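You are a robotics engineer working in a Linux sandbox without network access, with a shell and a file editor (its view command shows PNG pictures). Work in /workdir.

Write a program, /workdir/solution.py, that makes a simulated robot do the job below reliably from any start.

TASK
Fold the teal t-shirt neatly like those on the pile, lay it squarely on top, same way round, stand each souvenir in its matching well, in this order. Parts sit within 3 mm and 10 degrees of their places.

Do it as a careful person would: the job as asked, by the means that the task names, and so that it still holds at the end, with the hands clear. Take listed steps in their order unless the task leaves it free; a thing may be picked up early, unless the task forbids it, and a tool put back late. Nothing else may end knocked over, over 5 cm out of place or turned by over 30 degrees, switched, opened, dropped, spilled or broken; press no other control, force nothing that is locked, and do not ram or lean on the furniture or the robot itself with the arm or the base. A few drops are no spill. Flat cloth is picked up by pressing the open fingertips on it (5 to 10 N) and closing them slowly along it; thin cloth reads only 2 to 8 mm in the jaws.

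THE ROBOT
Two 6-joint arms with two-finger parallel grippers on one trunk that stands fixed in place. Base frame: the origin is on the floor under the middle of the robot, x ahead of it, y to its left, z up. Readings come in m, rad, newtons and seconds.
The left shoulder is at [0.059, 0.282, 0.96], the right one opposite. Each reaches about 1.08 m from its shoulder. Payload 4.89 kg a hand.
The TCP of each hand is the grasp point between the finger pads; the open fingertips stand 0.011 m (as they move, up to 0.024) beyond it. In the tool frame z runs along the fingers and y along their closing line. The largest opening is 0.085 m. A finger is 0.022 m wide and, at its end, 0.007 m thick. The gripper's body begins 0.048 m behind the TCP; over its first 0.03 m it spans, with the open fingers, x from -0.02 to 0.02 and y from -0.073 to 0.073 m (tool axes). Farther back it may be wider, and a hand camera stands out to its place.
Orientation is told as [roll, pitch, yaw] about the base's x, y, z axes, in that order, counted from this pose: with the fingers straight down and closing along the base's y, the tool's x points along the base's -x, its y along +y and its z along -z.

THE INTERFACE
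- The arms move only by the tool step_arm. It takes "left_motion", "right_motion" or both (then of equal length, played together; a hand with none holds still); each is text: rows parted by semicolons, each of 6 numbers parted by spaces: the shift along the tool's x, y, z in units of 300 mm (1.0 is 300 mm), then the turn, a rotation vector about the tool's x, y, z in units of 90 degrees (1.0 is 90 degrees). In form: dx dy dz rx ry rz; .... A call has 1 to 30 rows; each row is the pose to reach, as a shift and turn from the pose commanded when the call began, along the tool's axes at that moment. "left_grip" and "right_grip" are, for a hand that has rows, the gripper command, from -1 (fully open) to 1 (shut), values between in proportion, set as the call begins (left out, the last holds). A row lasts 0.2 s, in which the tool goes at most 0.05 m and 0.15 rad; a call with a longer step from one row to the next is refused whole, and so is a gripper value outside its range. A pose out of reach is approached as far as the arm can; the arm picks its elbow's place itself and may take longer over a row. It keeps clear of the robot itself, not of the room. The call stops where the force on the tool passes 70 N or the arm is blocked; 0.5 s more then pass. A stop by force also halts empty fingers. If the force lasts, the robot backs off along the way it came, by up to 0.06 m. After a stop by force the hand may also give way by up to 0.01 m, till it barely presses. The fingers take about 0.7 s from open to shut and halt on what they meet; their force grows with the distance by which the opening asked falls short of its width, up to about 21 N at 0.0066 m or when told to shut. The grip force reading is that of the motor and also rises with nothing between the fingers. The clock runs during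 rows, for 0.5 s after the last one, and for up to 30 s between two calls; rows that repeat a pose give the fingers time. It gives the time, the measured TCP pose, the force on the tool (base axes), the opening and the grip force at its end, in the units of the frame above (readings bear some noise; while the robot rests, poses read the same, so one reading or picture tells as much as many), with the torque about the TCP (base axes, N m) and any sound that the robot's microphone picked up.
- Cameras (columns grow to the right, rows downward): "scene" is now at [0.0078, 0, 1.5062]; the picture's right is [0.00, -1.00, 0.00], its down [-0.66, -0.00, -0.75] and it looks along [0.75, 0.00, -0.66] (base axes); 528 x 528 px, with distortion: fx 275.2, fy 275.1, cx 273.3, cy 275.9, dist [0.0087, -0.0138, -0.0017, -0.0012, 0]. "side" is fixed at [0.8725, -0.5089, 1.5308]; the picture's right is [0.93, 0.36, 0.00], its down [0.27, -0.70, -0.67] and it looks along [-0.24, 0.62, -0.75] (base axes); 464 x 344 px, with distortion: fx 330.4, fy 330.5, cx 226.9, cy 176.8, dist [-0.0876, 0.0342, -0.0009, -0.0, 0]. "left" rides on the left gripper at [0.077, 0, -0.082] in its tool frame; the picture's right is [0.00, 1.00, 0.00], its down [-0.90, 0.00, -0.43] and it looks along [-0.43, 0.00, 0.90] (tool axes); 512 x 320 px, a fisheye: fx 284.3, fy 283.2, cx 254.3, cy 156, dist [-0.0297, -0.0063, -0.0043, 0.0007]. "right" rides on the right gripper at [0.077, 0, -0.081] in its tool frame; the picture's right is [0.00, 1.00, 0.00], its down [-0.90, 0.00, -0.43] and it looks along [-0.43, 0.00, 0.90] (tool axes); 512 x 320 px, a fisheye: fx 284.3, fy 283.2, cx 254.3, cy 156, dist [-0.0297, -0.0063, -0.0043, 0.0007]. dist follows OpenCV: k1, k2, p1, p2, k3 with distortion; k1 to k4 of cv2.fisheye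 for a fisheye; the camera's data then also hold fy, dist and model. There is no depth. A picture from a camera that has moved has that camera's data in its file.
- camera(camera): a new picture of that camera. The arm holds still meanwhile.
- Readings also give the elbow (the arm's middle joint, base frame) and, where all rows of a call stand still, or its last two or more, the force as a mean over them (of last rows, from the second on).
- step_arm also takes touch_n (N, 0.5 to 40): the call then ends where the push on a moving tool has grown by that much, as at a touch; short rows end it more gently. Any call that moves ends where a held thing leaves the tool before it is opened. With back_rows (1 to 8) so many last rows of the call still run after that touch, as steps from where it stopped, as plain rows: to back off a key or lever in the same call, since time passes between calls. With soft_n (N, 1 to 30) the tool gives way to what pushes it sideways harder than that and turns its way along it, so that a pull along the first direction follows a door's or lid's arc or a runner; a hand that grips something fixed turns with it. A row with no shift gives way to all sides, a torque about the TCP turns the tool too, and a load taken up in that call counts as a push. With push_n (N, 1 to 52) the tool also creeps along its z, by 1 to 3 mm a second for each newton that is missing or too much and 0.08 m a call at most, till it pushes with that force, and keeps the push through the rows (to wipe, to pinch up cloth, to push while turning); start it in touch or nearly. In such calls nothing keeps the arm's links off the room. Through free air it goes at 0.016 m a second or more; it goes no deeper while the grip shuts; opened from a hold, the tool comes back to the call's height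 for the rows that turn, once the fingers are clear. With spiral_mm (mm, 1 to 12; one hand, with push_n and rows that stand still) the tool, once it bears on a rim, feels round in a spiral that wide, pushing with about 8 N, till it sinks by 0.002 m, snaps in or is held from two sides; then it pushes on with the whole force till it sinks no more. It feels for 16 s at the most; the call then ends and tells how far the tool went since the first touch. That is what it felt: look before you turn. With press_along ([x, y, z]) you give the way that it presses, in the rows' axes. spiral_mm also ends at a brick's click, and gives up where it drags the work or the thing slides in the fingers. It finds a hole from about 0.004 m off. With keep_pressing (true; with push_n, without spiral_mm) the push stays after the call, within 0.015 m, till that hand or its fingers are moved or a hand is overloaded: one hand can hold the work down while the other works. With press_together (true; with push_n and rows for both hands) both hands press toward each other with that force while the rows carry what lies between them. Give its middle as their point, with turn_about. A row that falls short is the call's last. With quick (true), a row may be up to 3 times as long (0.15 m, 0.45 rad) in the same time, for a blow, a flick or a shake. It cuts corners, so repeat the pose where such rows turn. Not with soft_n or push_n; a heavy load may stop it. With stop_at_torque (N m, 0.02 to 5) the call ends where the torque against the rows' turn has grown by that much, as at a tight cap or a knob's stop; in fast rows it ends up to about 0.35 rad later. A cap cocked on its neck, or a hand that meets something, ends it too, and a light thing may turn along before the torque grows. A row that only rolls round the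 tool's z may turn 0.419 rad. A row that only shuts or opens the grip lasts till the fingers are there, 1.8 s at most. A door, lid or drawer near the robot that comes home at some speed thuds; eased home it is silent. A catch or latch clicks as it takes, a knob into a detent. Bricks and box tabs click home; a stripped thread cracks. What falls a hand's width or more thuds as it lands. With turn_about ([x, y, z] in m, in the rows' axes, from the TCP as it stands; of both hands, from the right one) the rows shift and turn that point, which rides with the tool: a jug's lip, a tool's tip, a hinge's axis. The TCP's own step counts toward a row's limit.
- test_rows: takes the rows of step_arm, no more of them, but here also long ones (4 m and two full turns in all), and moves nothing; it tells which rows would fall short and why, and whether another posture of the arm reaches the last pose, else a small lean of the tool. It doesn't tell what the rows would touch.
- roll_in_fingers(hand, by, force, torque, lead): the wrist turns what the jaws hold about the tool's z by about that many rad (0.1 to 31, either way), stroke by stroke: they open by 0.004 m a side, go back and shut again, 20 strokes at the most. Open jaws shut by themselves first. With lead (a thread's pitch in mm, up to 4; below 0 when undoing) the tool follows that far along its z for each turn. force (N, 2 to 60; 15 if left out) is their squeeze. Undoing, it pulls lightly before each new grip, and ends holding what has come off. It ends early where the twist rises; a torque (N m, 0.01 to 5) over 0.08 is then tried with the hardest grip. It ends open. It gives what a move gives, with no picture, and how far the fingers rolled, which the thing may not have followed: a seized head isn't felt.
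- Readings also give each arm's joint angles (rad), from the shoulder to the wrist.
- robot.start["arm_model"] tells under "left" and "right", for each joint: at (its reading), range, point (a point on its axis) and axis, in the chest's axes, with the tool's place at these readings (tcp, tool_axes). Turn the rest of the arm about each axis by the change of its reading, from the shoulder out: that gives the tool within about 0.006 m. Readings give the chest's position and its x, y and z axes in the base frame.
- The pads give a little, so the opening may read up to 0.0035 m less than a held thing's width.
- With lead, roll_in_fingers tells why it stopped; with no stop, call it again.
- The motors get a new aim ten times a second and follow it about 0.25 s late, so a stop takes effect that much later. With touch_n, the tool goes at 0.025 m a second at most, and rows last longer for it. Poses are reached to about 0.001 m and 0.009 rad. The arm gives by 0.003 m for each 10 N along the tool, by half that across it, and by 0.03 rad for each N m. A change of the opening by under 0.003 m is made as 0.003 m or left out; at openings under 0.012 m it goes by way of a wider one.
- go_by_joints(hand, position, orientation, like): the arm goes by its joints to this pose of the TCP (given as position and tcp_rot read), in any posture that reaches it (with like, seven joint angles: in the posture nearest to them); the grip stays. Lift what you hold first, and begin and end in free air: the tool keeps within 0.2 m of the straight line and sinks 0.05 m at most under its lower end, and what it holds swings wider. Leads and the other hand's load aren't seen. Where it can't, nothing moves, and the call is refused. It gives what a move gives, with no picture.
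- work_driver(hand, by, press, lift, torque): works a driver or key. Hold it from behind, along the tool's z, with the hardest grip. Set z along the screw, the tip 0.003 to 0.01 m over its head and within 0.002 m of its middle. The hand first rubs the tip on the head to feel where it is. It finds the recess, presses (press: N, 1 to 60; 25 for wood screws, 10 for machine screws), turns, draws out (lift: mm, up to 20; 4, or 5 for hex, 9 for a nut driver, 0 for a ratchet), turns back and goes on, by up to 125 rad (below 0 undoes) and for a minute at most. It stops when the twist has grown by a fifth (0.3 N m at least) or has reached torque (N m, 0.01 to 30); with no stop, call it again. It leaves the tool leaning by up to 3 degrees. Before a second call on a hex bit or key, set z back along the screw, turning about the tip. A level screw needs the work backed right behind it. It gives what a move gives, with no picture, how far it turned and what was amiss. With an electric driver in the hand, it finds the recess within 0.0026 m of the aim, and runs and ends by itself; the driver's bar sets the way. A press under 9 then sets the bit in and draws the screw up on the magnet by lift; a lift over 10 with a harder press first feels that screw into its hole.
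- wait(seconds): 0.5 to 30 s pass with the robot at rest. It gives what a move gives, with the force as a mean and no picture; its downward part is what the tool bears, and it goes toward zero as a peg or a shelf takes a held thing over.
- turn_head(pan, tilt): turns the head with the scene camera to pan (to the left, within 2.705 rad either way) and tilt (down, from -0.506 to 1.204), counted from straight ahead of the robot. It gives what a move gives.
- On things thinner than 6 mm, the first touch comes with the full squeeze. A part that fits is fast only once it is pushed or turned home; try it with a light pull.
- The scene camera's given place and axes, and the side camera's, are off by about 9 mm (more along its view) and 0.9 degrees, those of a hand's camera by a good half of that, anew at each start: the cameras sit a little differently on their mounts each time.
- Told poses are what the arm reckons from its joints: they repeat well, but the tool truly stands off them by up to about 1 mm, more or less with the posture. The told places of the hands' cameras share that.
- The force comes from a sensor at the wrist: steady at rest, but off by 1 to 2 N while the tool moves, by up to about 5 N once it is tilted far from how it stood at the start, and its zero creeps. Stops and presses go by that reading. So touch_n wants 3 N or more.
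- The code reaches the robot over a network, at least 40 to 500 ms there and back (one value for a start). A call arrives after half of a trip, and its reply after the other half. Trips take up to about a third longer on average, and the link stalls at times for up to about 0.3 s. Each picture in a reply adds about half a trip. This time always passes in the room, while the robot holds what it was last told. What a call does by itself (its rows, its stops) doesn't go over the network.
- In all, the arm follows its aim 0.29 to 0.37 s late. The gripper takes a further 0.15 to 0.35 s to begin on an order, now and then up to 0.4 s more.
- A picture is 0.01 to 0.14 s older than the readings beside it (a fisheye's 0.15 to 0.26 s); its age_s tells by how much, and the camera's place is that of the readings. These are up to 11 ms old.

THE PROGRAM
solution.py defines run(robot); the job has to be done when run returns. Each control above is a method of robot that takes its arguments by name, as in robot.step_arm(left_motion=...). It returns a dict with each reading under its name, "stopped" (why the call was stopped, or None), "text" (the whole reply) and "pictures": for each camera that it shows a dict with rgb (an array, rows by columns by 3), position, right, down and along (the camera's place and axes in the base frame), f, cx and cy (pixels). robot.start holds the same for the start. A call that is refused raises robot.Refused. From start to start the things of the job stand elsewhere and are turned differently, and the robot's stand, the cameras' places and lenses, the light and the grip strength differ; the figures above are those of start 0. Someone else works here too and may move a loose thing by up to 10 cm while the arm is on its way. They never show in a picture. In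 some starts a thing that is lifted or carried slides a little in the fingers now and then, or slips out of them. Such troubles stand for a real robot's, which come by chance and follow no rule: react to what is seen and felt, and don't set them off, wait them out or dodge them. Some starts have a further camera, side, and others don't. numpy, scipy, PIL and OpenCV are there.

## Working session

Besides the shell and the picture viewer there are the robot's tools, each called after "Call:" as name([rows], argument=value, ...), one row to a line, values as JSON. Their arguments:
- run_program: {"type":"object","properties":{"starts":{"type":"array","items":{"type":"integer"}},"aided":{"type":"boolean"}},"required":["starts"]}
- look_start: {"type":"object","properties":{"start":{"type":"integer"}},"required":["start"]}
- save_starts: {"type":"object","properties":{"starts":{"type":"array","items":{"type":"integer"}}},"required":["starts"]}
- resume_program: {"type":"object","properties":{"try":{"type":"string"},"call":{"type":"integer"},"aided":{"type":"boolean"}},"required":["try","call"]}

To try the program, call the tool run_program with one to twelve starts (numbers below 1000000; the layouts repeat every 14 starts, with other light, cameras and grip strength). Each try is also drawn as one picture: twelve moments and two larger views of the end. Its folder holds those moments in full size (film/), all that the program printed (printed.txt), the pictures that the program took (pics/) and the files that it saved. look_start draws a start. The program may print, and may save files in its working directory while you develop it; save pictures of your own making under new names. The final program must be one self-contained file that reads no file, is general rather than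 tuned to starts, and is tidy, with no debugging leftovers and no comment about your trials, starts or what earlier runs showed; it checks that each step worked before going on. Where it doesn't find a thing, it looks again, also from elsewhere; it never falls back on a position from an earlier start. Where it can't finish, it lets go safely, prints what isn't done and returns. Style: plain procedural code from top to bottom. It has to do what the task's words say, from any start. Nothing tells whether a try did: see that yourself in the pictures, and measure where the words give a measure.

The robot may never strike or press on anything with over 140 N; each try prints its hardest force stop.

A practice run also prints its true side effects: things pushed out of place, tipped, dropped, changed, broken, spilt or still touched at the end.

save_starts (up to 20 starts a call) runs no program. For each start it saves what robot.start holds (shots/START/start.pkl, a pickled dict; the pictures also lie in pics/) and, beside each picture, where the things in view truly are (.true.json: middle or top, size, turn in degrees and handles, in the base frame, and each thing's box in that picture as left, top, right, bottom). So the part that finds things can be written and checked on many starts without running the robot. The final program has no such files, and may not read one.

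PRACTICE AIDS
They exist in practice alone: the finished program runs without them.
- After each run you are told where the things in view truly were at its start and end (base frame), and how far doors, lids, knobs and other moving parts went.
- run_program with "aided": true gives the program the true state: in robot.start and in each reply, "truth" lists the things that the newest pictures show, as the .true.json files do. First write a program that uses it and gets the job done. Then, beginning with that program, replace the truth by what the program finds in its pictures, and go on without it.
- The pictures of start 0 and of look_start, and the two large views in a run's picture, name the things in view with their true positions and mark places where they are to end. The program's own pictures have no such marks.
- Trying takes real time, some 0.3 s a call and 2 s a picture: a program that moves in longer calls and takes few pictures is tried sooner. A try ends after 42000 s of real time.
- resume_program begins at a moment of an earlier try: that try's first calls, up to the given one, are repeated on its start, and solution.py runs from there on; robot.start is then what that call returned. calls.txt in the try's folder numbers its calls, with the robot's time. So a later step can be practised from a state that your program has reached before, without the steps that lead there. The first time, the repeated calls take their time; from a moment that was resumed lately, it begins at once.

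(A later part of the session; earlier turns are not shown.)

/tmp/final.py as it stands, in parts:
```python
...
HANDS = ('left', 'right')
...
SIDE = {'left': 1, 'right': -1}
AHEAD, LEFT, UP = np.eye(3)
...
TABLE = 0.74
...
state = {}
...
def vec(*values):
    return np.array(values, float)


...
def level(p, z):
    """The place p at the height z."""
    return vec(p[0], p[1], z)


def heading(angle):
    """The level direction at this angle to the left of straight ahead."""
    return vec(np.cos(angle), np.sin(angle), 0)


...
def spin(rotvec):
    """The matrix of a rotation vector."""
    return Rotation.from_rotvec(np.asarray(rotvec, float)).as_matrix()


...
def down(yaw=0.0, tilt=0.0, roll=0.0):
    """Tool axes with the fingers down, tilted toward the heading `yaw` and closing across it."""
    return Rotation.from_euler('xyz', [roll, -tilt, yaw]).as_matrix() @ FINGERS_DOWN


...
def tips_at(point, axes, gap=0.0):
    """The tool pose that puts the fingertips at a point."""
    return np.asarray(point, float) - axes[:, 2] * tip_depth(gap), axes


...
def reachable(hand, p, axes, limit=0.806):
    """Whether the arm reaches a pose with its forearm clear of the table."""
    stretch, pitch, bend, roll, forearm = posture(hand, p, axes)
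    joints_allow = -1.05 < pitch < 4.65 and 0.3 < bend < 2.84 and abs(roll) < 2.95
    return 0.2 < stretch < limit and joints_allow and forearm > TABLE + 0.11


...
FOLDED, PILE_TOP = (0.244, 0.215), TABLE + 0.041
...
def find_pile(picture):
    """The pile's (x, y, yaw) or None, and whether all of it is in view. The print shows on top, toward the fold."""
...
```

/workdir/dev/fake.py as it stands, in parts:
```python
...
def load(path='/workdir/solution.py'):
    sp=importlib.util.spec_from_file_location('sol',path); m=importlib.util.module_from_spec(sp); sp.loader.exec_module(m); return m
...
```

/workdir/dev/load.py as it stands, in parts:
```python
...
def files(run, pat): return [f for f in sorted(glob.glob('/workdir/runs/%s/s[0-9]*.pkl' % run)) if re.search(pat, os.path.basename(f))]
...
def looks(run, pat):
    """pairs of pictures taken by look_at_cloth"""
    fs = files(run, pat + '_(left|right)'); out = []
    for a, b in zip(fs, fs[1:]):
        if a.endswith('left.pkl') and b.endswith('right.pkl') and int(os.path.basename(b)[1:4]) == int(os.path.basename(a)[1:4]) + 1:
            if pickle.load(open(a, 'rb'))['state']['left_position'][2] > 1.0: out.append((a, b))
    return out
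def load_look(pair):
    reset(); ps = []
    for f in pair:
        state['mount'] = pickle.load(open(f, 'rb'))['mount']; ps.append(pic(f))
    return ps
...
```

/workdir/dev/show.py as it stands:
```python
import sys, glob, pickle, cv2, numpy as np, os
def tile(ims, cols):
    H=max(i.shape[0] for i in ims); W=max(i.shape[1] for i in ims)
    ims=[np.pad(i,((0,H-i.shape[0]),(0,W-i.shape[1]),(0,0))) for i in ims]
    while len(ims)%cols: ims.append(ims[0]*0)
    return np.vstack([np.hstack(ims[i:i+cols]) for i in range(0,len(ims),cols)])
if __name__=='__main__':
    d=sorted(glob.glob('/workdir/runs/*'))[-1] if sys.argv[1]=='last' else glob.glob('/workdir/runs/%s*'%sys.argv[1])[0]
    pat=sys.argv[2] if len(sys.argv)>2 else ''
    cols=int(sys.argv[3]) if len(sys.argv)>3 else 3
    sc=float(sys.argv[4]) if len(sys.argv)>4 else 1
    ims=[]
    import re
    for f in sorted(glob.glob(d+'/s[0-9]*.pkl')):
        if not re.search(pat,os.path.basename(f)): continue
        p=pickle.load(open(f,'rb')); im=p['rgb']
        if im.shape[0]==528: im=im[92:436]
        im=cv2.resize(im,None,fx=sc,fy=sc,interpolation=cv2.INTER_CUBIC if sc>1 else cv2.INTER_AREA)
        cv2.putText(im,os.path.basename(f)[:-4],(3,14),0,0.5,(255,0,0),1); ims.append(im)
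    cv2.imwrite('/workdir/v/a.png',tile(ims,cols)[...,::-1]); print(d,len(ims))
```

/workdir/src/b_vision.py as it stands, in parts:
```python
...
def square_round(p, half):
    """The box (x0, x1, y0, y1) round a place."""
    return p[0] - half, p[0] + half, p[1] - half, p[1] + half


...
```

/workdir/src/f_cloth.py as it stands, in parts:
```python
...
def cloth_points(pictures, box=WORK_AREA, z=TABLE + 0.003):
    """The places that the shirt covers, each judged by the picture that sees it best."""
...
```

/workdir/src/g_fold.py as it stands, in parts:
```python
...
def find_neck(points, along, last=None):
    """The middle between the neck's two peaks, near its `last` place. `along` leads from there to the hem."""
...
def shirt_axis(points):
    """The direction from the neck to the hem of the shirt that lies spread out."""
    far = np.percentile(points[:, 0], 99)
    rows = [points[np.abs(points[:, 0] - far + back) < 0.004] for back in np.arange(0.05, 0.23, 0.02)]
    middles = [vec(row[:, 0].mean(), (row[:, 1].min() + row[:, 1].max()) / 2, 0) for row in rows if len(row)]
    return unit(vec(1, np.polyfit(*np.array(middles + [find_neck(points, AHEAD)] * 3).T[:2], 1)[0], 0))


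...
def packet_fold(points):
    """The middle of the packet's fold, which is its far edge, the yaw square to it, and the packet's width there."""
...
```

```bash
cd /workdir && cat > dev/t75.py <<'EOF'
"""t75.py RUNS: tail beyond the half-fold pinch, sleeve states, and the result per side"""
exec(open('/workdir/dev/load.py').read())
for r in sys.argv[1].split(','):
  for d in sorted(glob.glob('/workdir/runs/'+r),key=lambda d:(d.split('_start')[0],int(d.split('start')[-1]))):
    run=os.path.basename(d); fs=files(run,'[0-9]_result_right'); ls=looks(run,'sides')
    if not fs or len(ls)<3: continue
    n=int(run.split('start')[1])
    pts=cloth_points(load_look(ls[-3])); along=shirt_axis(pts); neck=find_neck(pts,along); left=np.cross(UP,along)
    up,aside=(pts-neck)@along,(pts-neck)@left
    st=cloth_points(load_look(ls[-1]),z=TABLE+0.008); n2=find_neck(st,along,neck); u2,a2=(st-n2)@along,(st-n2)@left
    L=np.percentile(u2,99.5); height=min(L-0.028,(1.015-n2[0])/along[0])
    pk=cloth_points(load_look(looks(run,'half')[-1]),z=TABLE+0.012); fold,yaw,wd=packet_fold(pk)
    t=(pk-fold)@spin(UP*yaw); sh=t[t[:,0]<-0.12]
    state.update(top=PILE_TOP,border=pk[:,1].min()-0.01); state.pop('home',None)
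    w,_=find_pile(load_look(files(run,'fetch_right')[-1:])[0])
    p=load_look([fs[0]])[0]
    q=(cloth_points([p],square_round(w,0.22),PILE_TOP+0.015)-level(w,0))@spin(UP*w[2]); s=q[q[:,0]>0.0]
    print(run[:3],'%3d lay %2d neck %.3f tail %3d | sleeves %4d %4d | table %4d %4d | pile %4d %4d | grow %3d %3d | pileyaw %.2f'%(n,n%14,n2[0],1000*(L-height),1000*aside.min(),1000*aside.max(),1000*sh[:,1].min(),1000*sh[:,1].max(),1000*s[:,1].min(),1000*s[:,1].max(),1000*(sh[:,1].min()-s[:,1].min()),1000*(s[:,1].max()-sh[:,1].max()),w[2]))
EOF
python3 dev/t75.py '026_*,030_*,032_*,035_*,036_*' 2>&1 | sort -k4,4n -s
```

```text
026  56 lay  0 neck 0.580 tail  28 | sleeves -218  206 | table -101  108 | pile -105  109 | grow   4   0 | pileyaw 0.60
030  70 lay  0 neck 0.593 tail  46 | sleeves -266  194 | table  -99  102 | pile -112  112 | grow  13   9 | pileyaw 0.41
032  84 lay  0 neck 0.596 tail  28 | sleeves -214  204 | table -100  113 | pile -116  118 | grow  16   4 | pileyaw 0.30
035  98 lay  0 neck 0.592 tail  45 | sleeves -224  190 | table  -93  130 | pile -111  124 | grow  18  -5 | pileyaw 0.58
036 154 lay  0 neck 0.596 tail  47 | sleeves -226  218 | table  -95  115 | pile -106  103 | grow  11 -12 | pileyaw 0.39
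030  71 lay  1 neck 0.625 tail  66 | sleeves -242  199 | table -102   97 | pile -113  103 | grow  10   5 | pileyaw 0.40
032  85 lay  1 neck 0.631 tail  74 | sleeves -186  206 | table -114  121 | pile -114  150 | grow   0  29 | pileyaw 0.42
035  99 lay  1 neck 0.636 tail  82 | sleeves -216  200 | table  -98  109 | pile -106  130 | grow   7  20 | pileyaw 0.52
036 155 lay  1 neck 0.621 tail  79 | sleeves -266  202 | table  -97  108 | pile -132  101 | grow  35  -6 | pileyaw 0.39
026  58 lay  2 neck 0.601 tail  47 | sleeves -272  208 | table  -95  107 | pile -111  105 | grow  15  -1 | pileyaw 0.27
030  72 lay  2 neck 0.598 tail  37 | sleeves -270  208 | table  -97  113 | pile -114  112 | grow  17   0 | pileyaw 0.44
032  86 lay  2 neck 0.578 tail  36 | sleeves -254  199 | table  -97  110 | pile -111  110 | grow  14   0 | pileyaw 0.43
035 142 lay  2 neck 0.583 tail  34 | sleeves -224  205 | table  -97  106 | pile -103  110 | grow   6   3 | pileyaw 0.37
026  59 lay  3 neck 0.612 tail  40 | sleeves -216  215 | table  -97  118 | pile -102  117 | grow   5  -1 | pileyaw 0.29
030  73 lay  3 neck 0.598 tail  34 | sleeves -216  218 | table  -97  118 | pile -107  110 | grow   9  -8 | pileyaw 0.29
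032  87 lay  3 neck 0.584 tail  39 | sleeves -212  205 | table -103  111 | pile -122  110 | grow  18  -1 | pileyaw 0.30
035 143 lay  3 neck 0.589 tail  44 | sleeves -220  216 | table  -95  111 | pile -110  109 | grow  14  -2 | pileyaw 0.30
026  60 lay  4 neck 0.587 tail  29 | sleeves -226  208 | table -106  115 | pile -102  116 | grow  -4   1 | pileyaw 0.17
030  74 lay  4 neck 0.592 tail  48 | sleeves -268  202 | table -102  110 | pile -110  104 | grow   8  -6 | pileyaw 0.16
032  88 lay  4 neck 0.592 tail  40 | sleeves -216  206 | table -103  100 | pile -114  122 | grow  10  22 | pileyaw 0.38
036 144 lay  4 neck 0.600 tail  41 | sleeves -214  218 | table -103  100 | pile -108  101 | grow   4   1 | pileyaw 0.17
026  61 lay  5 neck 0.575 tail  33 | sleeves -212  202 | table  -97  112 | pile -103  116 | grow   6   4 | pileyaw 0.39
030  75 lay  5 neck 0.586 tail  29 | sleeves -230  201 | table -106  103 | pile -117  100 | grow  10  -3 | pileyaw 0.40
032  89 lay  5 neck 0.579 tail  28 | sleeves -226  207 | table -100  111 | pile -109  107 | grow   9  -4 | pileyaw 0.39
036 145 lay  5 neck 0.606 tail  61 | sleeves -218  212 | table  -94  110 | pile -106  101 | grow  12  -9 | pileyaw 0.34
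026  62 lay  6 neck 0.598 tail  38 | sleeves -214  202 | table  -97  110 | pile -102  120 | grow   4   9 | pileyaw 0.53
030  76 lay  6 neck 0.581 tail  28 | sleeves -270  187 | table -107  100 | pile -118  101 | grow  10   0 | pileyaw 0.52
035  90 lay  6 neck 0.592 tail  35 | sleeves -216  206 | table  -95  108 | pile -106  102 | grow  11  -6 | pileyaw 0.48
036 146 lay  6 neck 0.604 tail  59 | sleeves -210  207 | table  -99  112 | pile -111  108 | grow  11  -4 | pileyaw 0.61
030  77 lay  7 neck 0.559 tail  28 | sleeves -240  201 | table -104  108 | pile -115  107 | grow  10   0 | pileyaw 0.10
035  91 lay  7 neck 0.607 tail  45 | sleeves -228  220 | table  -96  102 | pile -111  100 | grow  15  -1 | pileyaw 0.06
036 147 lay  7 neck 0.601 tail  53 | sleeves -264  210 | table  -95  108 | pile -104   98 | grow   9 -10 | pileyaw 0.05
026  64 lay  8 neck 0.594 tail  40 | sleeves -266  202 | table  -98  110 | pile -117  105 | grow  19  -5 | pileyaw 0.06
035  92 lay  8 neck 0.564 tail  28 | sleeves -216  212 | table  -97  109 | pile -100  109 | grow   2   0 | pileyaw 0.16
036 148 lay  8 neck 0.608 tail  38 | sleeves -218  201 | table  -94   90 | pile -110   97 | grow  15   6 | pileyaw 0.05
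026  65 lay  9 neck 0.581 tail  31 | sleeves -218  204 | table -102   97 | pile -105  110 | grow   3  13 | pileyaw 0.59
032  79 lay  9 neck 0.593 tail  37 | sleeves -198  214 | table -114  111 | pile -119  122 | grow   5  10 | pileyaw 0.60
035  93 lay  9 neck 0.589 tail  46 | sleeves -220  220 | table -105  112 | pile -125  116 | grow  19   4 | pileyaw 0.59
036 149 lay  9 neck 0.602 tail  59 | sleeves -268  215 | table  -96  104 | pile -123  109 | grow  27   4 | pileyaw 0.60
030  66 lay 10 neck 0.610 tail  38 | sleeves -208  197 | table -101  116 | pile -114  120 | grow  12   3 | pileyaw 0.27
032  80 lay 10 neck 0.570 tail  28 | sleeves -226  214 | table  -98  110 | pile -106  117 | grow   7   6 | pileyaw 0.27
035  94 lay 10 neck 0.607 tail  59 | sleeves -272  206 | table  -96  112 | pile -108  105 | grow  11  -7 | pileyaw 0.13
036 150 lay 10 neck 0.582 tail  46 | sleeves -260  198 | table  -96   97 | pile -103  103 | grow   7   6 | pileyaw 0.16
035  95 lay 11 neck 0.580 tail  37 | sleeves -276  184 | table -102  102 | pile -105  106 | grow   3   4 | pileyaw 0.28
036 151 lay 11 neck 0.591 tail  33 | sleeves -216  216 | table  -94  103 | pile  -98  102 | grow   4  -1 | pileyaw 0.29
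026  54 lay 12 neck 0.596 tail  39 | sleeves -240  201 | table  -98  114 | pile -108  107 | grow   9  -7 | pileyaw 0.20
030  68 lay 12 neck 0.584 tail  37 | sleeves -224  203 | table -108  105 | pile -115  110 | grow   7   5 | pileyaw 0.20
032  82 lay 12 neck 0.588 tail  42 | sleeves -270  202 | table -109  105 | pile -114  114 | grow   5   8 | pileyaw 0.16
035  96 lay 12 neck 0.599 tail  31 | sleeves -218  217 | table  -93  116 | pile -114   99 | grow  20 -17 | pileyaw 0.16
036 152 lay 12 neck 0.607 tail  53 | sleeves -234  202 | table  -99  121 | pile -108  113 | grow   9  -8 | pileyaw 0.16
026  55 lay 13 neck 0.588 tail  28 | sleeves -214  206 | table  -90  110 | pile -111  107 | grow  21  -2 | pileyaw 0.63
030  69 lay 13 neck 0.616 tail  45 | sleeves -212  213 | table  -94  117 | pile -103  105 | grow   9 -12 | pileyaw 0.64
032  83 lay 13 neck 0.609 tail  44 | sleeves -210  212 | table -104  114 | pile -120  134 | grow  15  20 | pileyaw 0.52
035  97 lay 13 neck 0.585 tail  36 | sleeves -216  202 | table  -99  111 | pile -101  107 | grow   2  -4 | pileyaw 0.47
036 153 lay 13 neck 0.579 tail  29 | sleeves -218  206 | table  -99  100 | pile  -98  112 | grow  -1  11 | pileyaw 0.54
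```

```bash
cd /workdir && cat src/a_base.py; cat src/z_dev.py; cat dev/build.sh; cat dev/main_hem.py | head -80
```

```text
"""Fold the teal t-shirt, lay it on the pile and stand the souvenirs in their wells.

The middle of the table is cleared first. The shirt is opened out by its corners, laid face down
and folded with both hands. The pile is slid within reach of both hands for the packet, then pile
and stand go back where they were and the souvenirs are set into their wells.
"""
from itertools import product

import cv2
import numpy as np
from scipy.ndimage import binary_fill_holes
from scipy.spatial.transform import Rotation

HANDS = ('left', 'right')
OTHER = {'left': 'right', 'right': 'left'}
SIDE = {'left': 1, 'right': -1}
AHEAD, LEFT, UP = np.eye(3)
FINGERS_DOWN = np.diag([-1.0, 1.0, -1.0])
WIDE = 0.085
TABLE = 0.74

# What is known so far: the last readings, the commanded poses and where the things are.
state = {}


class Setback(Exception):
    """A step did not work out."""


# ---------------------------------------------------------------- geometry

def vec(*values):
    return np.array(values, float)


def unit(v):
    return np.asarray(v, float) / max(np.linalg.norm(v), 1e-12)


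def dist(a, b):
    """Distance as seen from above."""
    return float(np.hypot(a[0] - b[0], a[1] - b[1]))


def level(p, z):
    """The place p at the height z."""
    return vec(p[0], p[1], z)


def heading(angle):
    """The level direction at this angle to the left of straight ahead."""
    return vec(np.cos(angle), np.sin(angle), 0)


def bearing(v):
    """The angle of a direction as seen from above."""
    return float(np.arctan2(v[1], v[0]))


def wrap(angle, period=2 * np.pi):
    return (angle + period / 2) % period - period / 2


def spin(rotvec):
    """The matrix of a rotation vector."""
    return Rotation.from_rotvec(np.asarray(rotvec, float)).as_matrix()


def angle_between(a, b):
    return Rotation.from_matrix(a.T @ b).magnitude()


def down(yaw=0.0, tilt=0.0, roll=0.0):
    """Tool axes with the fingers down, tilted toward the heading `yaw` and closing across it."""
    return Rotation.from_euler('xyz', [roll, -tilt, yaw]).as_matrix() @ FINGERS_DOWN


def blend(a, b, share):
    """The pose (position, axes) part of the way from a to b."""
    turn = Rotation.from_matrix(a[1].T @ b[1]).as_rotvec()
    return a[0] + (b[0] - a[0]) * share, a[1] @ spin(turn * share)


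def tip_depth(gap):
    """How far the fingertips stand beyond the TCP."""
    return np.sqrt(0.0572 ** 2 - (gap / 2 - 0.0054) ** 2) - 0.0328


def tips_at(point, axes, gap=0.0):
    """The tool pose that puts the fingertips at a point."""
    return np.asarray(point, float) - axes[:, 2] * tip_depth(gap), axes


# ---------------------------------------------------------------- reach

def arm_base(hand):
    return vec(0.06, 0.42 * SIDE[hand], 0.96)


def outward(hand, p):
    """The bearing of a place from the arm's base."""
    return bearing(np.asarray(p) - arm_base(hand))


def posture(hand, p, axes):
    """Stretch of the two long links, the three wrist angles and the height of the forearm's end, with the elbow up."""
    s, z = -SIDE[hand], axes[:, 2]
    wrist = np.asarray(p) - 0.242 * z - arm_base(hand)
    plane = bearing(wrist) - np.arcsin(np.clip(s * 0.134 / np.hypot(wrist[0], wrist[1]), -1, 1))
    u, v = heading(plane), heading(plane + np.pi / 2)
    link = unit(np.cross(z, v))
    x, y = (wrist - 0.1 * link) @ u, wrist[2] - 0.1 * link[2]
    stretch = np.hypot(x, y)
    elbow = np.arccos(np.clip((stretch ** 2 - 0.425 ** 2 - 0.392 ** 2) / (2 * 0.425 * 0.392), -1, 1))
    shoulder = np.arctan2(x, y) - np.arctan2(0.392 * np.sin(elbow), 0.425 + 0.392 * np.cos(elbow))
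    pitch = shoulder + elbow + np.arctan2(link[2], link @ u)
    roll = s * np.arctan2(np.cross(link, -axes[:, 0]) @ z, link @ -axes[:, 0])
    return stretch, pitch, np.arccos(np.clip(s * z @ v, -1, 1)), roll, y + arm_base(hand)[2]


def reachable(hand, p, axes, limit=0.806):
    """Whether the arm reaches a pose with its forearm clear of the table."""
    stretch, pitch, bend, roll, forearm = posture(hand, p, axes)
    joints_allow = -1.05 < pitch < 4.65 and 0.3 < bend < 2.84 and abs(roll) < 2.95
    return 0.2 < stretch < limit and joints_allow and forearm > TABLE + 0.11


def raised(hand, pose, z):
    """The pose lifted toward the height z as far as the arm reaches."""
    for height in np.arange(z, pose[0][2], -0.01):
        if posture(hand, level(pose[0], height), pose[1])[0] < 0.809:
            return level(pose[0], height), pose[1]
    return pose


def least_tilt(hand, tip, yaw, rise=0.04):
    """The least tilt toward the heading `yaw` with which the fingertips reach a place, or None."""
    for tilt in np.arange(0, 0.8, 0.04):
        if reachable(hand, *tips_at(tip + UP * rise, down(yaw, tilt))):
            return tilt
    return None


# ---------------------------------------------------------------- motion

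def call(control, **arguments):
    """Use one of the robot's controls and keep the readings."""
    reply = getattr(state['robot'], control)(**arguments)
    if 'left_position' in reply:
        state['reading'] = reply
    return reply


def measured(hand):
    """The pose that the hand reads."""
    roll, pitch, yaw = state['reading'][hand + '_tcp_rot']
    return np.array(state['reading'][hand + '_position']), down(yaw, -pitch, roll)


def opening(hand):
    return state['reading'][hand + '_grip_width']


def force(hand):
    return np.array(state['reading'][hand + '_force'])


def aim(hand):
    """The pose that the hand was last sent to."""
    return state['aim'][hand]


def play(paths, grips=None, **options):
    """One call of step_arm through the given poses. Tells whether it ran to its end."""
    for hand, path in paths.items():
        origin, axes = aim(hand)
        rows = [np.r_[axes.T @ (p - origin) / 0.3, Rotation.from_matrix(axes.T @ r).as_rotvec() / (np.pi / 2)]
                for p, r in path]
        options[hand + '_motion'] = ';'.join(' '.join('%.5f' % value for value in row) for row in rows)
        if grips and hand in grips:
            options[hand + '_grip'] = float(np.clip(1 - 2 * grips[hand] / WIDE, -1, 1))
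    reply = call('step_arm', **options)
    done = not reply['stopped'] and 'out of reach' not in reply['text']
    for hand, path in paths.items():
        kept = done and 'push_n' not in options and np.linalg.norm(measured(hand)[0] - path[-1][0]) < 0.02
        state['aim'][hand] = path[-1] if kept else measured(hand)
    check_reply(reply, paths, done)  #D
    return done


def move(ways, speed=0.2, turn=0.7, grips=None, settle=0, **options):
    """Move hands together through poses (hand -> pose or list of poses), in m/s and rad/s."""
    ways = {hand: way if isinstance(way, list) else [way] for hand, way in ways.items()}
    paths = {hand: [aim(hand)] for hand in ways}
    for goals in zip(*ways.values()):
        legs = [(paths[hand][-1], goal) for hand, goal in zip(ways, goals)]
        seconds = max(max(np.linalg.norm(b[0] - a[0]) / speed, angle_between(a[1], b[1]) / turn) for a, b in legs)
        rows = int(np.ceil(seconds / 0.2 - 1e-4))
        for hand, (a, b) in zip(ways, legs):
            paths[hand] += [blend(a, b, (k + 1) / rows) for k in range(rows)]
    paths = {hand: (path[1:] or path) + path[-1:] * settle for hand, path in paths.items()}
    if speed > 0.24 or turn > 0.74:
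        options['quick'] = True
    for first in range(0, len(next(iter(paths.values()))), 30):
        if not play({hand: path[first:first + 30] for hand, path in paths.items()}, grips, **options):
            return False
        grips = None
    return True


def grip(grips, rows=3):
    """Set the openings (hand -> m) while the arms hold still."""
    return play({hand: [aim(hand)] * rows for hand in grips}, grips)


def travel(goals, height=0.86, grips=None, speed=0.35, settle=0):
    """Take hands to poses by going up, across and down, never rolling a wrist through its stop."""
    ways = {}
    for hand, goal in goals.items():
        start, end = raised(hand, aim(hand), height), raised(hand, goal, height)
        middle = blend(start, end, 0.5)
        rolls = [posture(hand, *blend(start, end, s))[3] for s in np.linspace(0, 1, 12)]
        if np.abs(np.diff(rolls)).max() > 2.0:
            middle = middle[0], middle[1] @ spin(UP * np.pi)
        ways[hand] = [start, within_reach(hand, middle), end, goal]
    done = move(ways, speed, 1.3, grips, settle)
    if settle:
        # At rest in free air the reading is the commanded pose; this drops what presses and stops have left over.
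        for hand in goals: log('drift', hand, (measured(hand)[0] - aim(hand)[0]) * 1000, angle_between(measured(hand)[1], aim(hand)[1])) if np.linalg.norm(measured(hand)[0] - aim(hand)[0]) > 0.0015 else 0  #D
        state['aim'].update({hand: measured(hand) for hand in goals})
    return done


def within_reach(hand, pose):
    """The pose drawn back toward the arm's base until the arm reaches it."""
    p, axes = pose
    while posture(hand, p, axes)[0] > 0.81 and dist(p, arm_base(hand)) > 0.5:
        p = p - heading(outward(hand, p)) * 0.01
    return p, axes


def rest_pose(hand):
    return vec(0.55, 0.42 * SIDE[hand], 1.03), down()



# ---------------------------------------------------------------- dev hooks
import pickle, time, traceback
DEV = dict(n=0, tag='', truth={}, t0=time.time())
def log(*a):
    with open('log.txt', 'a') as f: print('[%.1f|%d]' % (state['reading']['t'], time.time() - DEV['t0']), *[np.round(x, 4).tolist() if isinstance(x, (np.ndarray, float, np.floating)) else x for x in a], file=f)
def hook(what): pass
def tag(t):
    DEV['tag'] = t; log('==', t)
def check_reply(r, paths, done):
    keys = ('_mean force', '_position', '_tcp_rot', '_force', '_torque', '_width', '_joint', '_elbow', 'chest', 'head pan', 'joints allow')
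    nt = [l for l in r['text'].split('\n') if not (any(k in l[:26] for k in keys) or l.startswith('t: '))]
    for h, p in paths.items():
        e, a = np.linalg.norm(measured(h)[0] - p[-1][0]), angle_between(measured(h)[1], p[-1][1])
        if done and (e > 0.005 or a > 0.04): log('   off', h, e, a, force(h))
    if nt or r['stopped'] or not done: log('   !!', done, (r['stopped'] or '')[:90], [x[:170] for x in nt if x != r['stopped']])
_call = call
def call(control, **arguments):
    r = _call(control, **arguments)
    if control == 'camera':
        DEV['last'] = r.get('truth') or []
        DEV['truth'].update({(t['name'].split()[-1] if 'folded' not in t['name'] else 'pile'): t for t in DEV['last'][::-1]})
    return r
def keep(camera, picture):
    DEV['n'] += 1
    pickle.dump(dict(picture, truth=DEV['last'], mount=dict(state['mount']), state={k: v for k, v in state['reading'].items() if k not in ('pictures', 'truth', 'text', 'arm_model')}), open('s%03d_%s_%s.pkl' % (DEV['n'], DEV['tag'], camera), 'wb'))
def compare(name):
    t = DEV['truth'].get(name); w = state[name]['where'] if name in SOUVENIRS else state[name]
    extra = ['misfit %.2f' % (state[name]['misfit'] * 1000), '' if state[name]['rest'] is UPRIGHT else 'LYING'] if name in SOUVENIRS else []
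    if t and name == 'pile': t = max([x for x in DEV['last'] if 'folded' in x['name']] or [t], key=lambda x: x['centre'][2])
    if t: log('  see', name, w, 'err', np.round((w[:2] - t['centre'][:2]) * 1000, 1), round(float(np.degrees(wrap(w[2] - np.radians(t.get('yaw', 0)), np.pi / 2))), 1), 'tilt', t.get('tilt'), *extra)
    else: log('  see', name, w, *extra)
def inspect(hand, name):
    photo(hand); t, s = DEV['truth'].get(name), DEV['truth'].get('stand')
    if t and s:
        w = placed(vec(*SOUVENIRS[name]['well'], 0), vec(*s['centre'][:2], np.radians(s['yaw'])), 0)
        log('  true', name, np.array(t['centre']) - w, t.get('yaw'), s['yaw'], 'tilt', t.get('tilt'), 'in tool', measured(hand)[1].T @ (t['centre'] - measured(hand)[0]))
def views(t, hands=False):
    old = DEV['tag']; DEV['tag'] = old + '-' + t
    photo('scene'); s = DEV['truth'].get('t-shirt') or {}
    if hands: photo('left'); photo('right')
    if DEV.get('side', True):
        try: photo('side')
        except Exception: DEV['side'] = False
    log('  view', t, {k: v for k, v in s.items() if k in ('own_corners', 'neck', 'size', 'centre', 'top_z', 'lies_open', 'yaw')})
    DEV['tag'] = old
def true_corner(p):
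    s = DEV['truth'].get('t-shirt')
    if s and 'own_corners' in s:
        C = np.array(s['own_corners']); i = int(np.argmin(np.hypot(*(C[:, :2] - p[:2]).T))); log('  nearest corner', i, C[i] - p)
#!/bin/bash
# dev/build.sh MAIN : dev build
cd /workdir; cat src/[a-y]_*.py src/z_dev.py "$@" > solution.py; python3 -c "import ast;ast.parse(open('/workdir/solution.py').read())"

import random
class Done(Exception): pass
def hook(what):
    if what == 'hung' and DEV.pop('slip', None):
        h = random.choice(HANDS); log('FORCED SLIP', h); print('slip', h); DEV['t_slip'] = state['reading']['t']
        grip({h: 0.04}, 2); move({h: backed(aim(h), 0.05)}); grip({h: 0.0}, 2)
        raise Setback('the shirt slipped out')
    if what in ('over the edge', 'laid'):
        old = DEV['tag']; DEV['tag'] = old + '-' + what[:4]
        for c in ('left', 'right', 'scene'): photo(c)
        log(what, force('left'), force('right'), opening('left'), opening('right'), tips('left'), tips('right'), DEV['truth'].get('t-shirt', {}).get('own_corners'))
        DEV['tag'] = old
_find_shirt = find_shirt
def find_shirt(*a, **k):
    r = _find_shirt(*a, **k)
    if state['reading']['t'] > DEV.get('t_slip', 1e9) + 135: raise Done('time')
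    return r
def sleeves(points): return {hand: corner(points, LEFT * SIDE[hand]) for hand in HANDS}
def run(robot):
    state.update(robot=robot, reading=robot.start, mount={}, table_colour={}, seated=[], hemmed_in=set(), heap=[], top=PILE_TOP, loose_end='right')
    state['aim'] = {hand: measured(hand) for hand in HANDS}
    try:
        tag('ready'); get_ready(); tag('clear'); clear_table()
        twists, bites = random.sample([0.0, 1.7], 2), random.sample([0.005, 0.001], 2)
        corners, k = None, 0
        for attempt in range(6):
            try:
                tag('rope')
                DEV['slip'] = k == 2 and 't_slip' not in DEV
                hem = spread_out(corners or rope_ends()); corners = None
                if k == 2: print('recovered after %.0f s' % (state['reading']['t'] - DEV['t_slip'])); break
                V.update(twist=twists[k], bite=bites[k], low=0.018 if twists[k] else 0.013); log('VARIANT', V); k += 1
                width = take_hem(hem); tag('laydown'); lay_face_down(width); tag('sides')
                points, _ = find_shirt(); lies_spread(points); corners = sleeves(points)
            except Setback as e:
                log('TROUBLE', traceback.format_exc()); print(DEV['tag'], k, e); corners = None
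    except Exception as e:
        log(traceback.format_exc()); print('END', DEV['tag'], repr(e))
    print('t', state['reading']['t'])
```

```bash
cd /workdir && cat > /tmp/r.py <<'EOF'
exec(open('/workdir/dev/load.py').read())
for hand in HANDS:
  for dy in (0.06,0.0):
    for yaw in (1.25,0.9,0.7,0.55,0.4):
        out=[]
        for tilt in (0.4,0.5,0.6,0.7,0.8,0.88):
            best=0
            for x in np.arange(0.9,1.15,0.004):
                spot=vec(x,-0.03+SIDE[hand]*dy,0); y=-SIDE[hand]*yaw
                tip=level(spot,TABLE+0.011*np.sin(tilt))+heading(y)*min(0.03*tilt,0.007)
                p,axes=tips_at(tip,down(y,tilt),0.042)
                if reachable(hand,p,axes) and reachable(hand,p+UP*0.04,axes): best=x
            out.append('%.3f'%best)
        print(hand,dy,yaw,*out)
EOF
python3 /tmp/r.py; grep -h -E "^\[.*\] (half|table) " runs/034_*/log.txt runs/024_*/log.txt 2>/dev/null | cut -c1-200 | head -50
```

```text
left 0.06 1.25 0.952 0.964 0.976 0.988 0.996 1.000
left 0.06 0.9 0.972 0.992 1.008 1.020 1.028 1.032
left 0.06 0.7 0.980 1.000 1.016 1.032 1.040 0.000
left 0.06 0.55 0.980 1.004 1.020 1.036 1.044 0.000
left 0.06 0.4 0.984 1.004 1.020 1.036 1.048 0.000
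left 0.0 1.25 0.928 0.944 0.956 0.968 0.976 0.980
left 0.0 0.9 0.948 0.968 0.984 0.996 1.008 0.000
left 0.0 0.7 0.952 0.976 0.992 1.008 1.016 0.000
left 0.0 0.55 0.956 0.976 0.996 1.008 1.020 0.000
left 0.0 0.4 0.956 0.976 0.996 1.008 1.020 0.000
right 0.06 1.25 0.968 0.984 0.996 1.004 1.008 1.012
right 0.06 0.9 0.992 1.012 1.024 1.036 1.044 1.052
right 0.06 0.7 1.000 1.020 1.036 1.048 1.060 0.000
right 0.06 0.55 1.004 1.024 1.040 1.056 1.064 0.000
right 0.06 0.4 1.004 1.028 1.044 1.056 1.068 0.000
right 0.0 1.25 0.952 0.964 0.976 0.988 0.996 1.000
right 0.0 0.9 0.972 0.992 1.008 1.020 1.028 1.032
right 0.0 0.7 0.980 1.000 1.016 1.032 1.040 0.000
right 0.0 0.55 0.980 1.004 1.020 1.036 1.044 0.000
right 0.0 0.4 0.984 1.004 1.020 1.036 1.048 0.000
[5.4|10] table 0.573 0.598
[4.8|9] table 0.57 0.697
[5.2|10] table 0.57 0.496
[5.9|10] table 0.57 0.448
[5.6|10] table 0.57 0.598
[4.8|9] table 0.573 0.601
[5.2|10] table 0.573 0.598
[5.1|9] table 0.621 0.55
[6.1|10] table 0.57 0.496
[5.2|10] table 0.573 0.499
[5.0|9] table 0.57 0.598
[5.0|9] table 0.567 0.595
[6.3|30] table 0.618 0.544
[341.7|5275] half [0.6188, 0.0149, 0.0] [0.9951, -0.0993, 0.0] length 0.4777 0.3982 -0.0686 0.1104 [[0.37, -0.47, -0.8], [0.31, 0.43, -0.85]]
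[4.6|24] table 0.57 0.502
[244.6|4303] half [0.5939, -0.014, 0.0] [0.9996, -0.0275, 0.0] length 0.462 0.4212 -0.0607 0.1074 [[0.35, -0.44, -0.83], [0.33, 0.42, -0.85]]
[6.2|29] table 0.573 0.499
[300.1|4768] half [0.6123, 0.0001, 0.0] [0.9982, -0.0597, 0.0] length 0.4566 0.4035 -0.0746 0.1021 [[0.37, -0.47, -0.8], [0.32, 0.42, -0.85]]
[5.8|29] table 0.57 0.592
[291.6|4385] half [0.586, 0.0173, 0.0] [0.9932, -0.1163, 0.0] length 0.4859 0.432 -0.0564 0.1166 [[0.39, -0.49, -0.78], [0.32, 0.43, -0.85]]
[5.1|23] table 0.57 0.601
[250.7|4263] half [0.5842, -0.0254, 0.0] [0.9983, -0.0583, 0.0] length 0.4767 0.4315 -0.0361 0.1228 [[0.37, -0.47, -0.8], [0.33, 0.42, -0.85]]
[5.0|27] table 0.57 0.499
[270.2|5051] half [0.5951, -0.0084, 0.0] [0.9975, -0.0706, 0.0] length 0.4627 0.421 -0.0566 0.0779 [[0.41, -0.52, -0.75], [0.32, 0.42, -0.85]]
[4.6|22] table 0.567 0.595
[237.6|4484] half [0.5968, 0.0149, 0.0] [0.9873, -0.1588, 0.0] length 0.4761 0.4235 -0.0682 0.092 [[0.45, -0.56, -0.7], [0.27, 0.38, -0.89]]
[5.6|23] table 0.573 0.7
[274.9|4780] half [0.6038, -0.0026, 0.0] [0.9997, -0.0229, 0.0] length 0.4539 0.4113 -0.0842 0.0698 [[0.37, -0.47, -0.8], [0.33, 0.42, -0.85]]
[4.9|24] table 0.567 0.496
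[264.9|4483] half [0.6001, 0.0081, 0.0] [0.9996, -0.0291, 0.0] length 0.4581 0.415 -0.0903 0.0658 [[0.37, -0.47, -0.8], [0.32, 0.42, -0.85]]
[5.8|26] table 0.573 0.448
[312.5|4521] half [0.6007, 0.0011, 0.0] [0.9985, -0.0544, 0.0] length 0.4553 0.415 -0.0792 0.0652 [[0.41, -0.52, -0.75], [0.32, 0.42, -0.85]]
[4.9|26] table 0.57 0.595
[268.6|4580] half [0.5885, -0.0095, 0.0] [0.9992, -0.0407, 0.0] length 0.4879 0.4269 -0.0615 0.1073 [[0.37, -0.47, -0.8], [0.32, 0.42, -0.85]]
[4.4|22] table 0.573 0.601
[250.5|4630] half [0.5866, 0.0331, 0.0] [0.9941, -0.1089, 0.0] length 0.4822 0.4309 -0.0676 0.1121 [[0.37, -0.47, -0.8], [0.31, 0.43, -0.85]]
```

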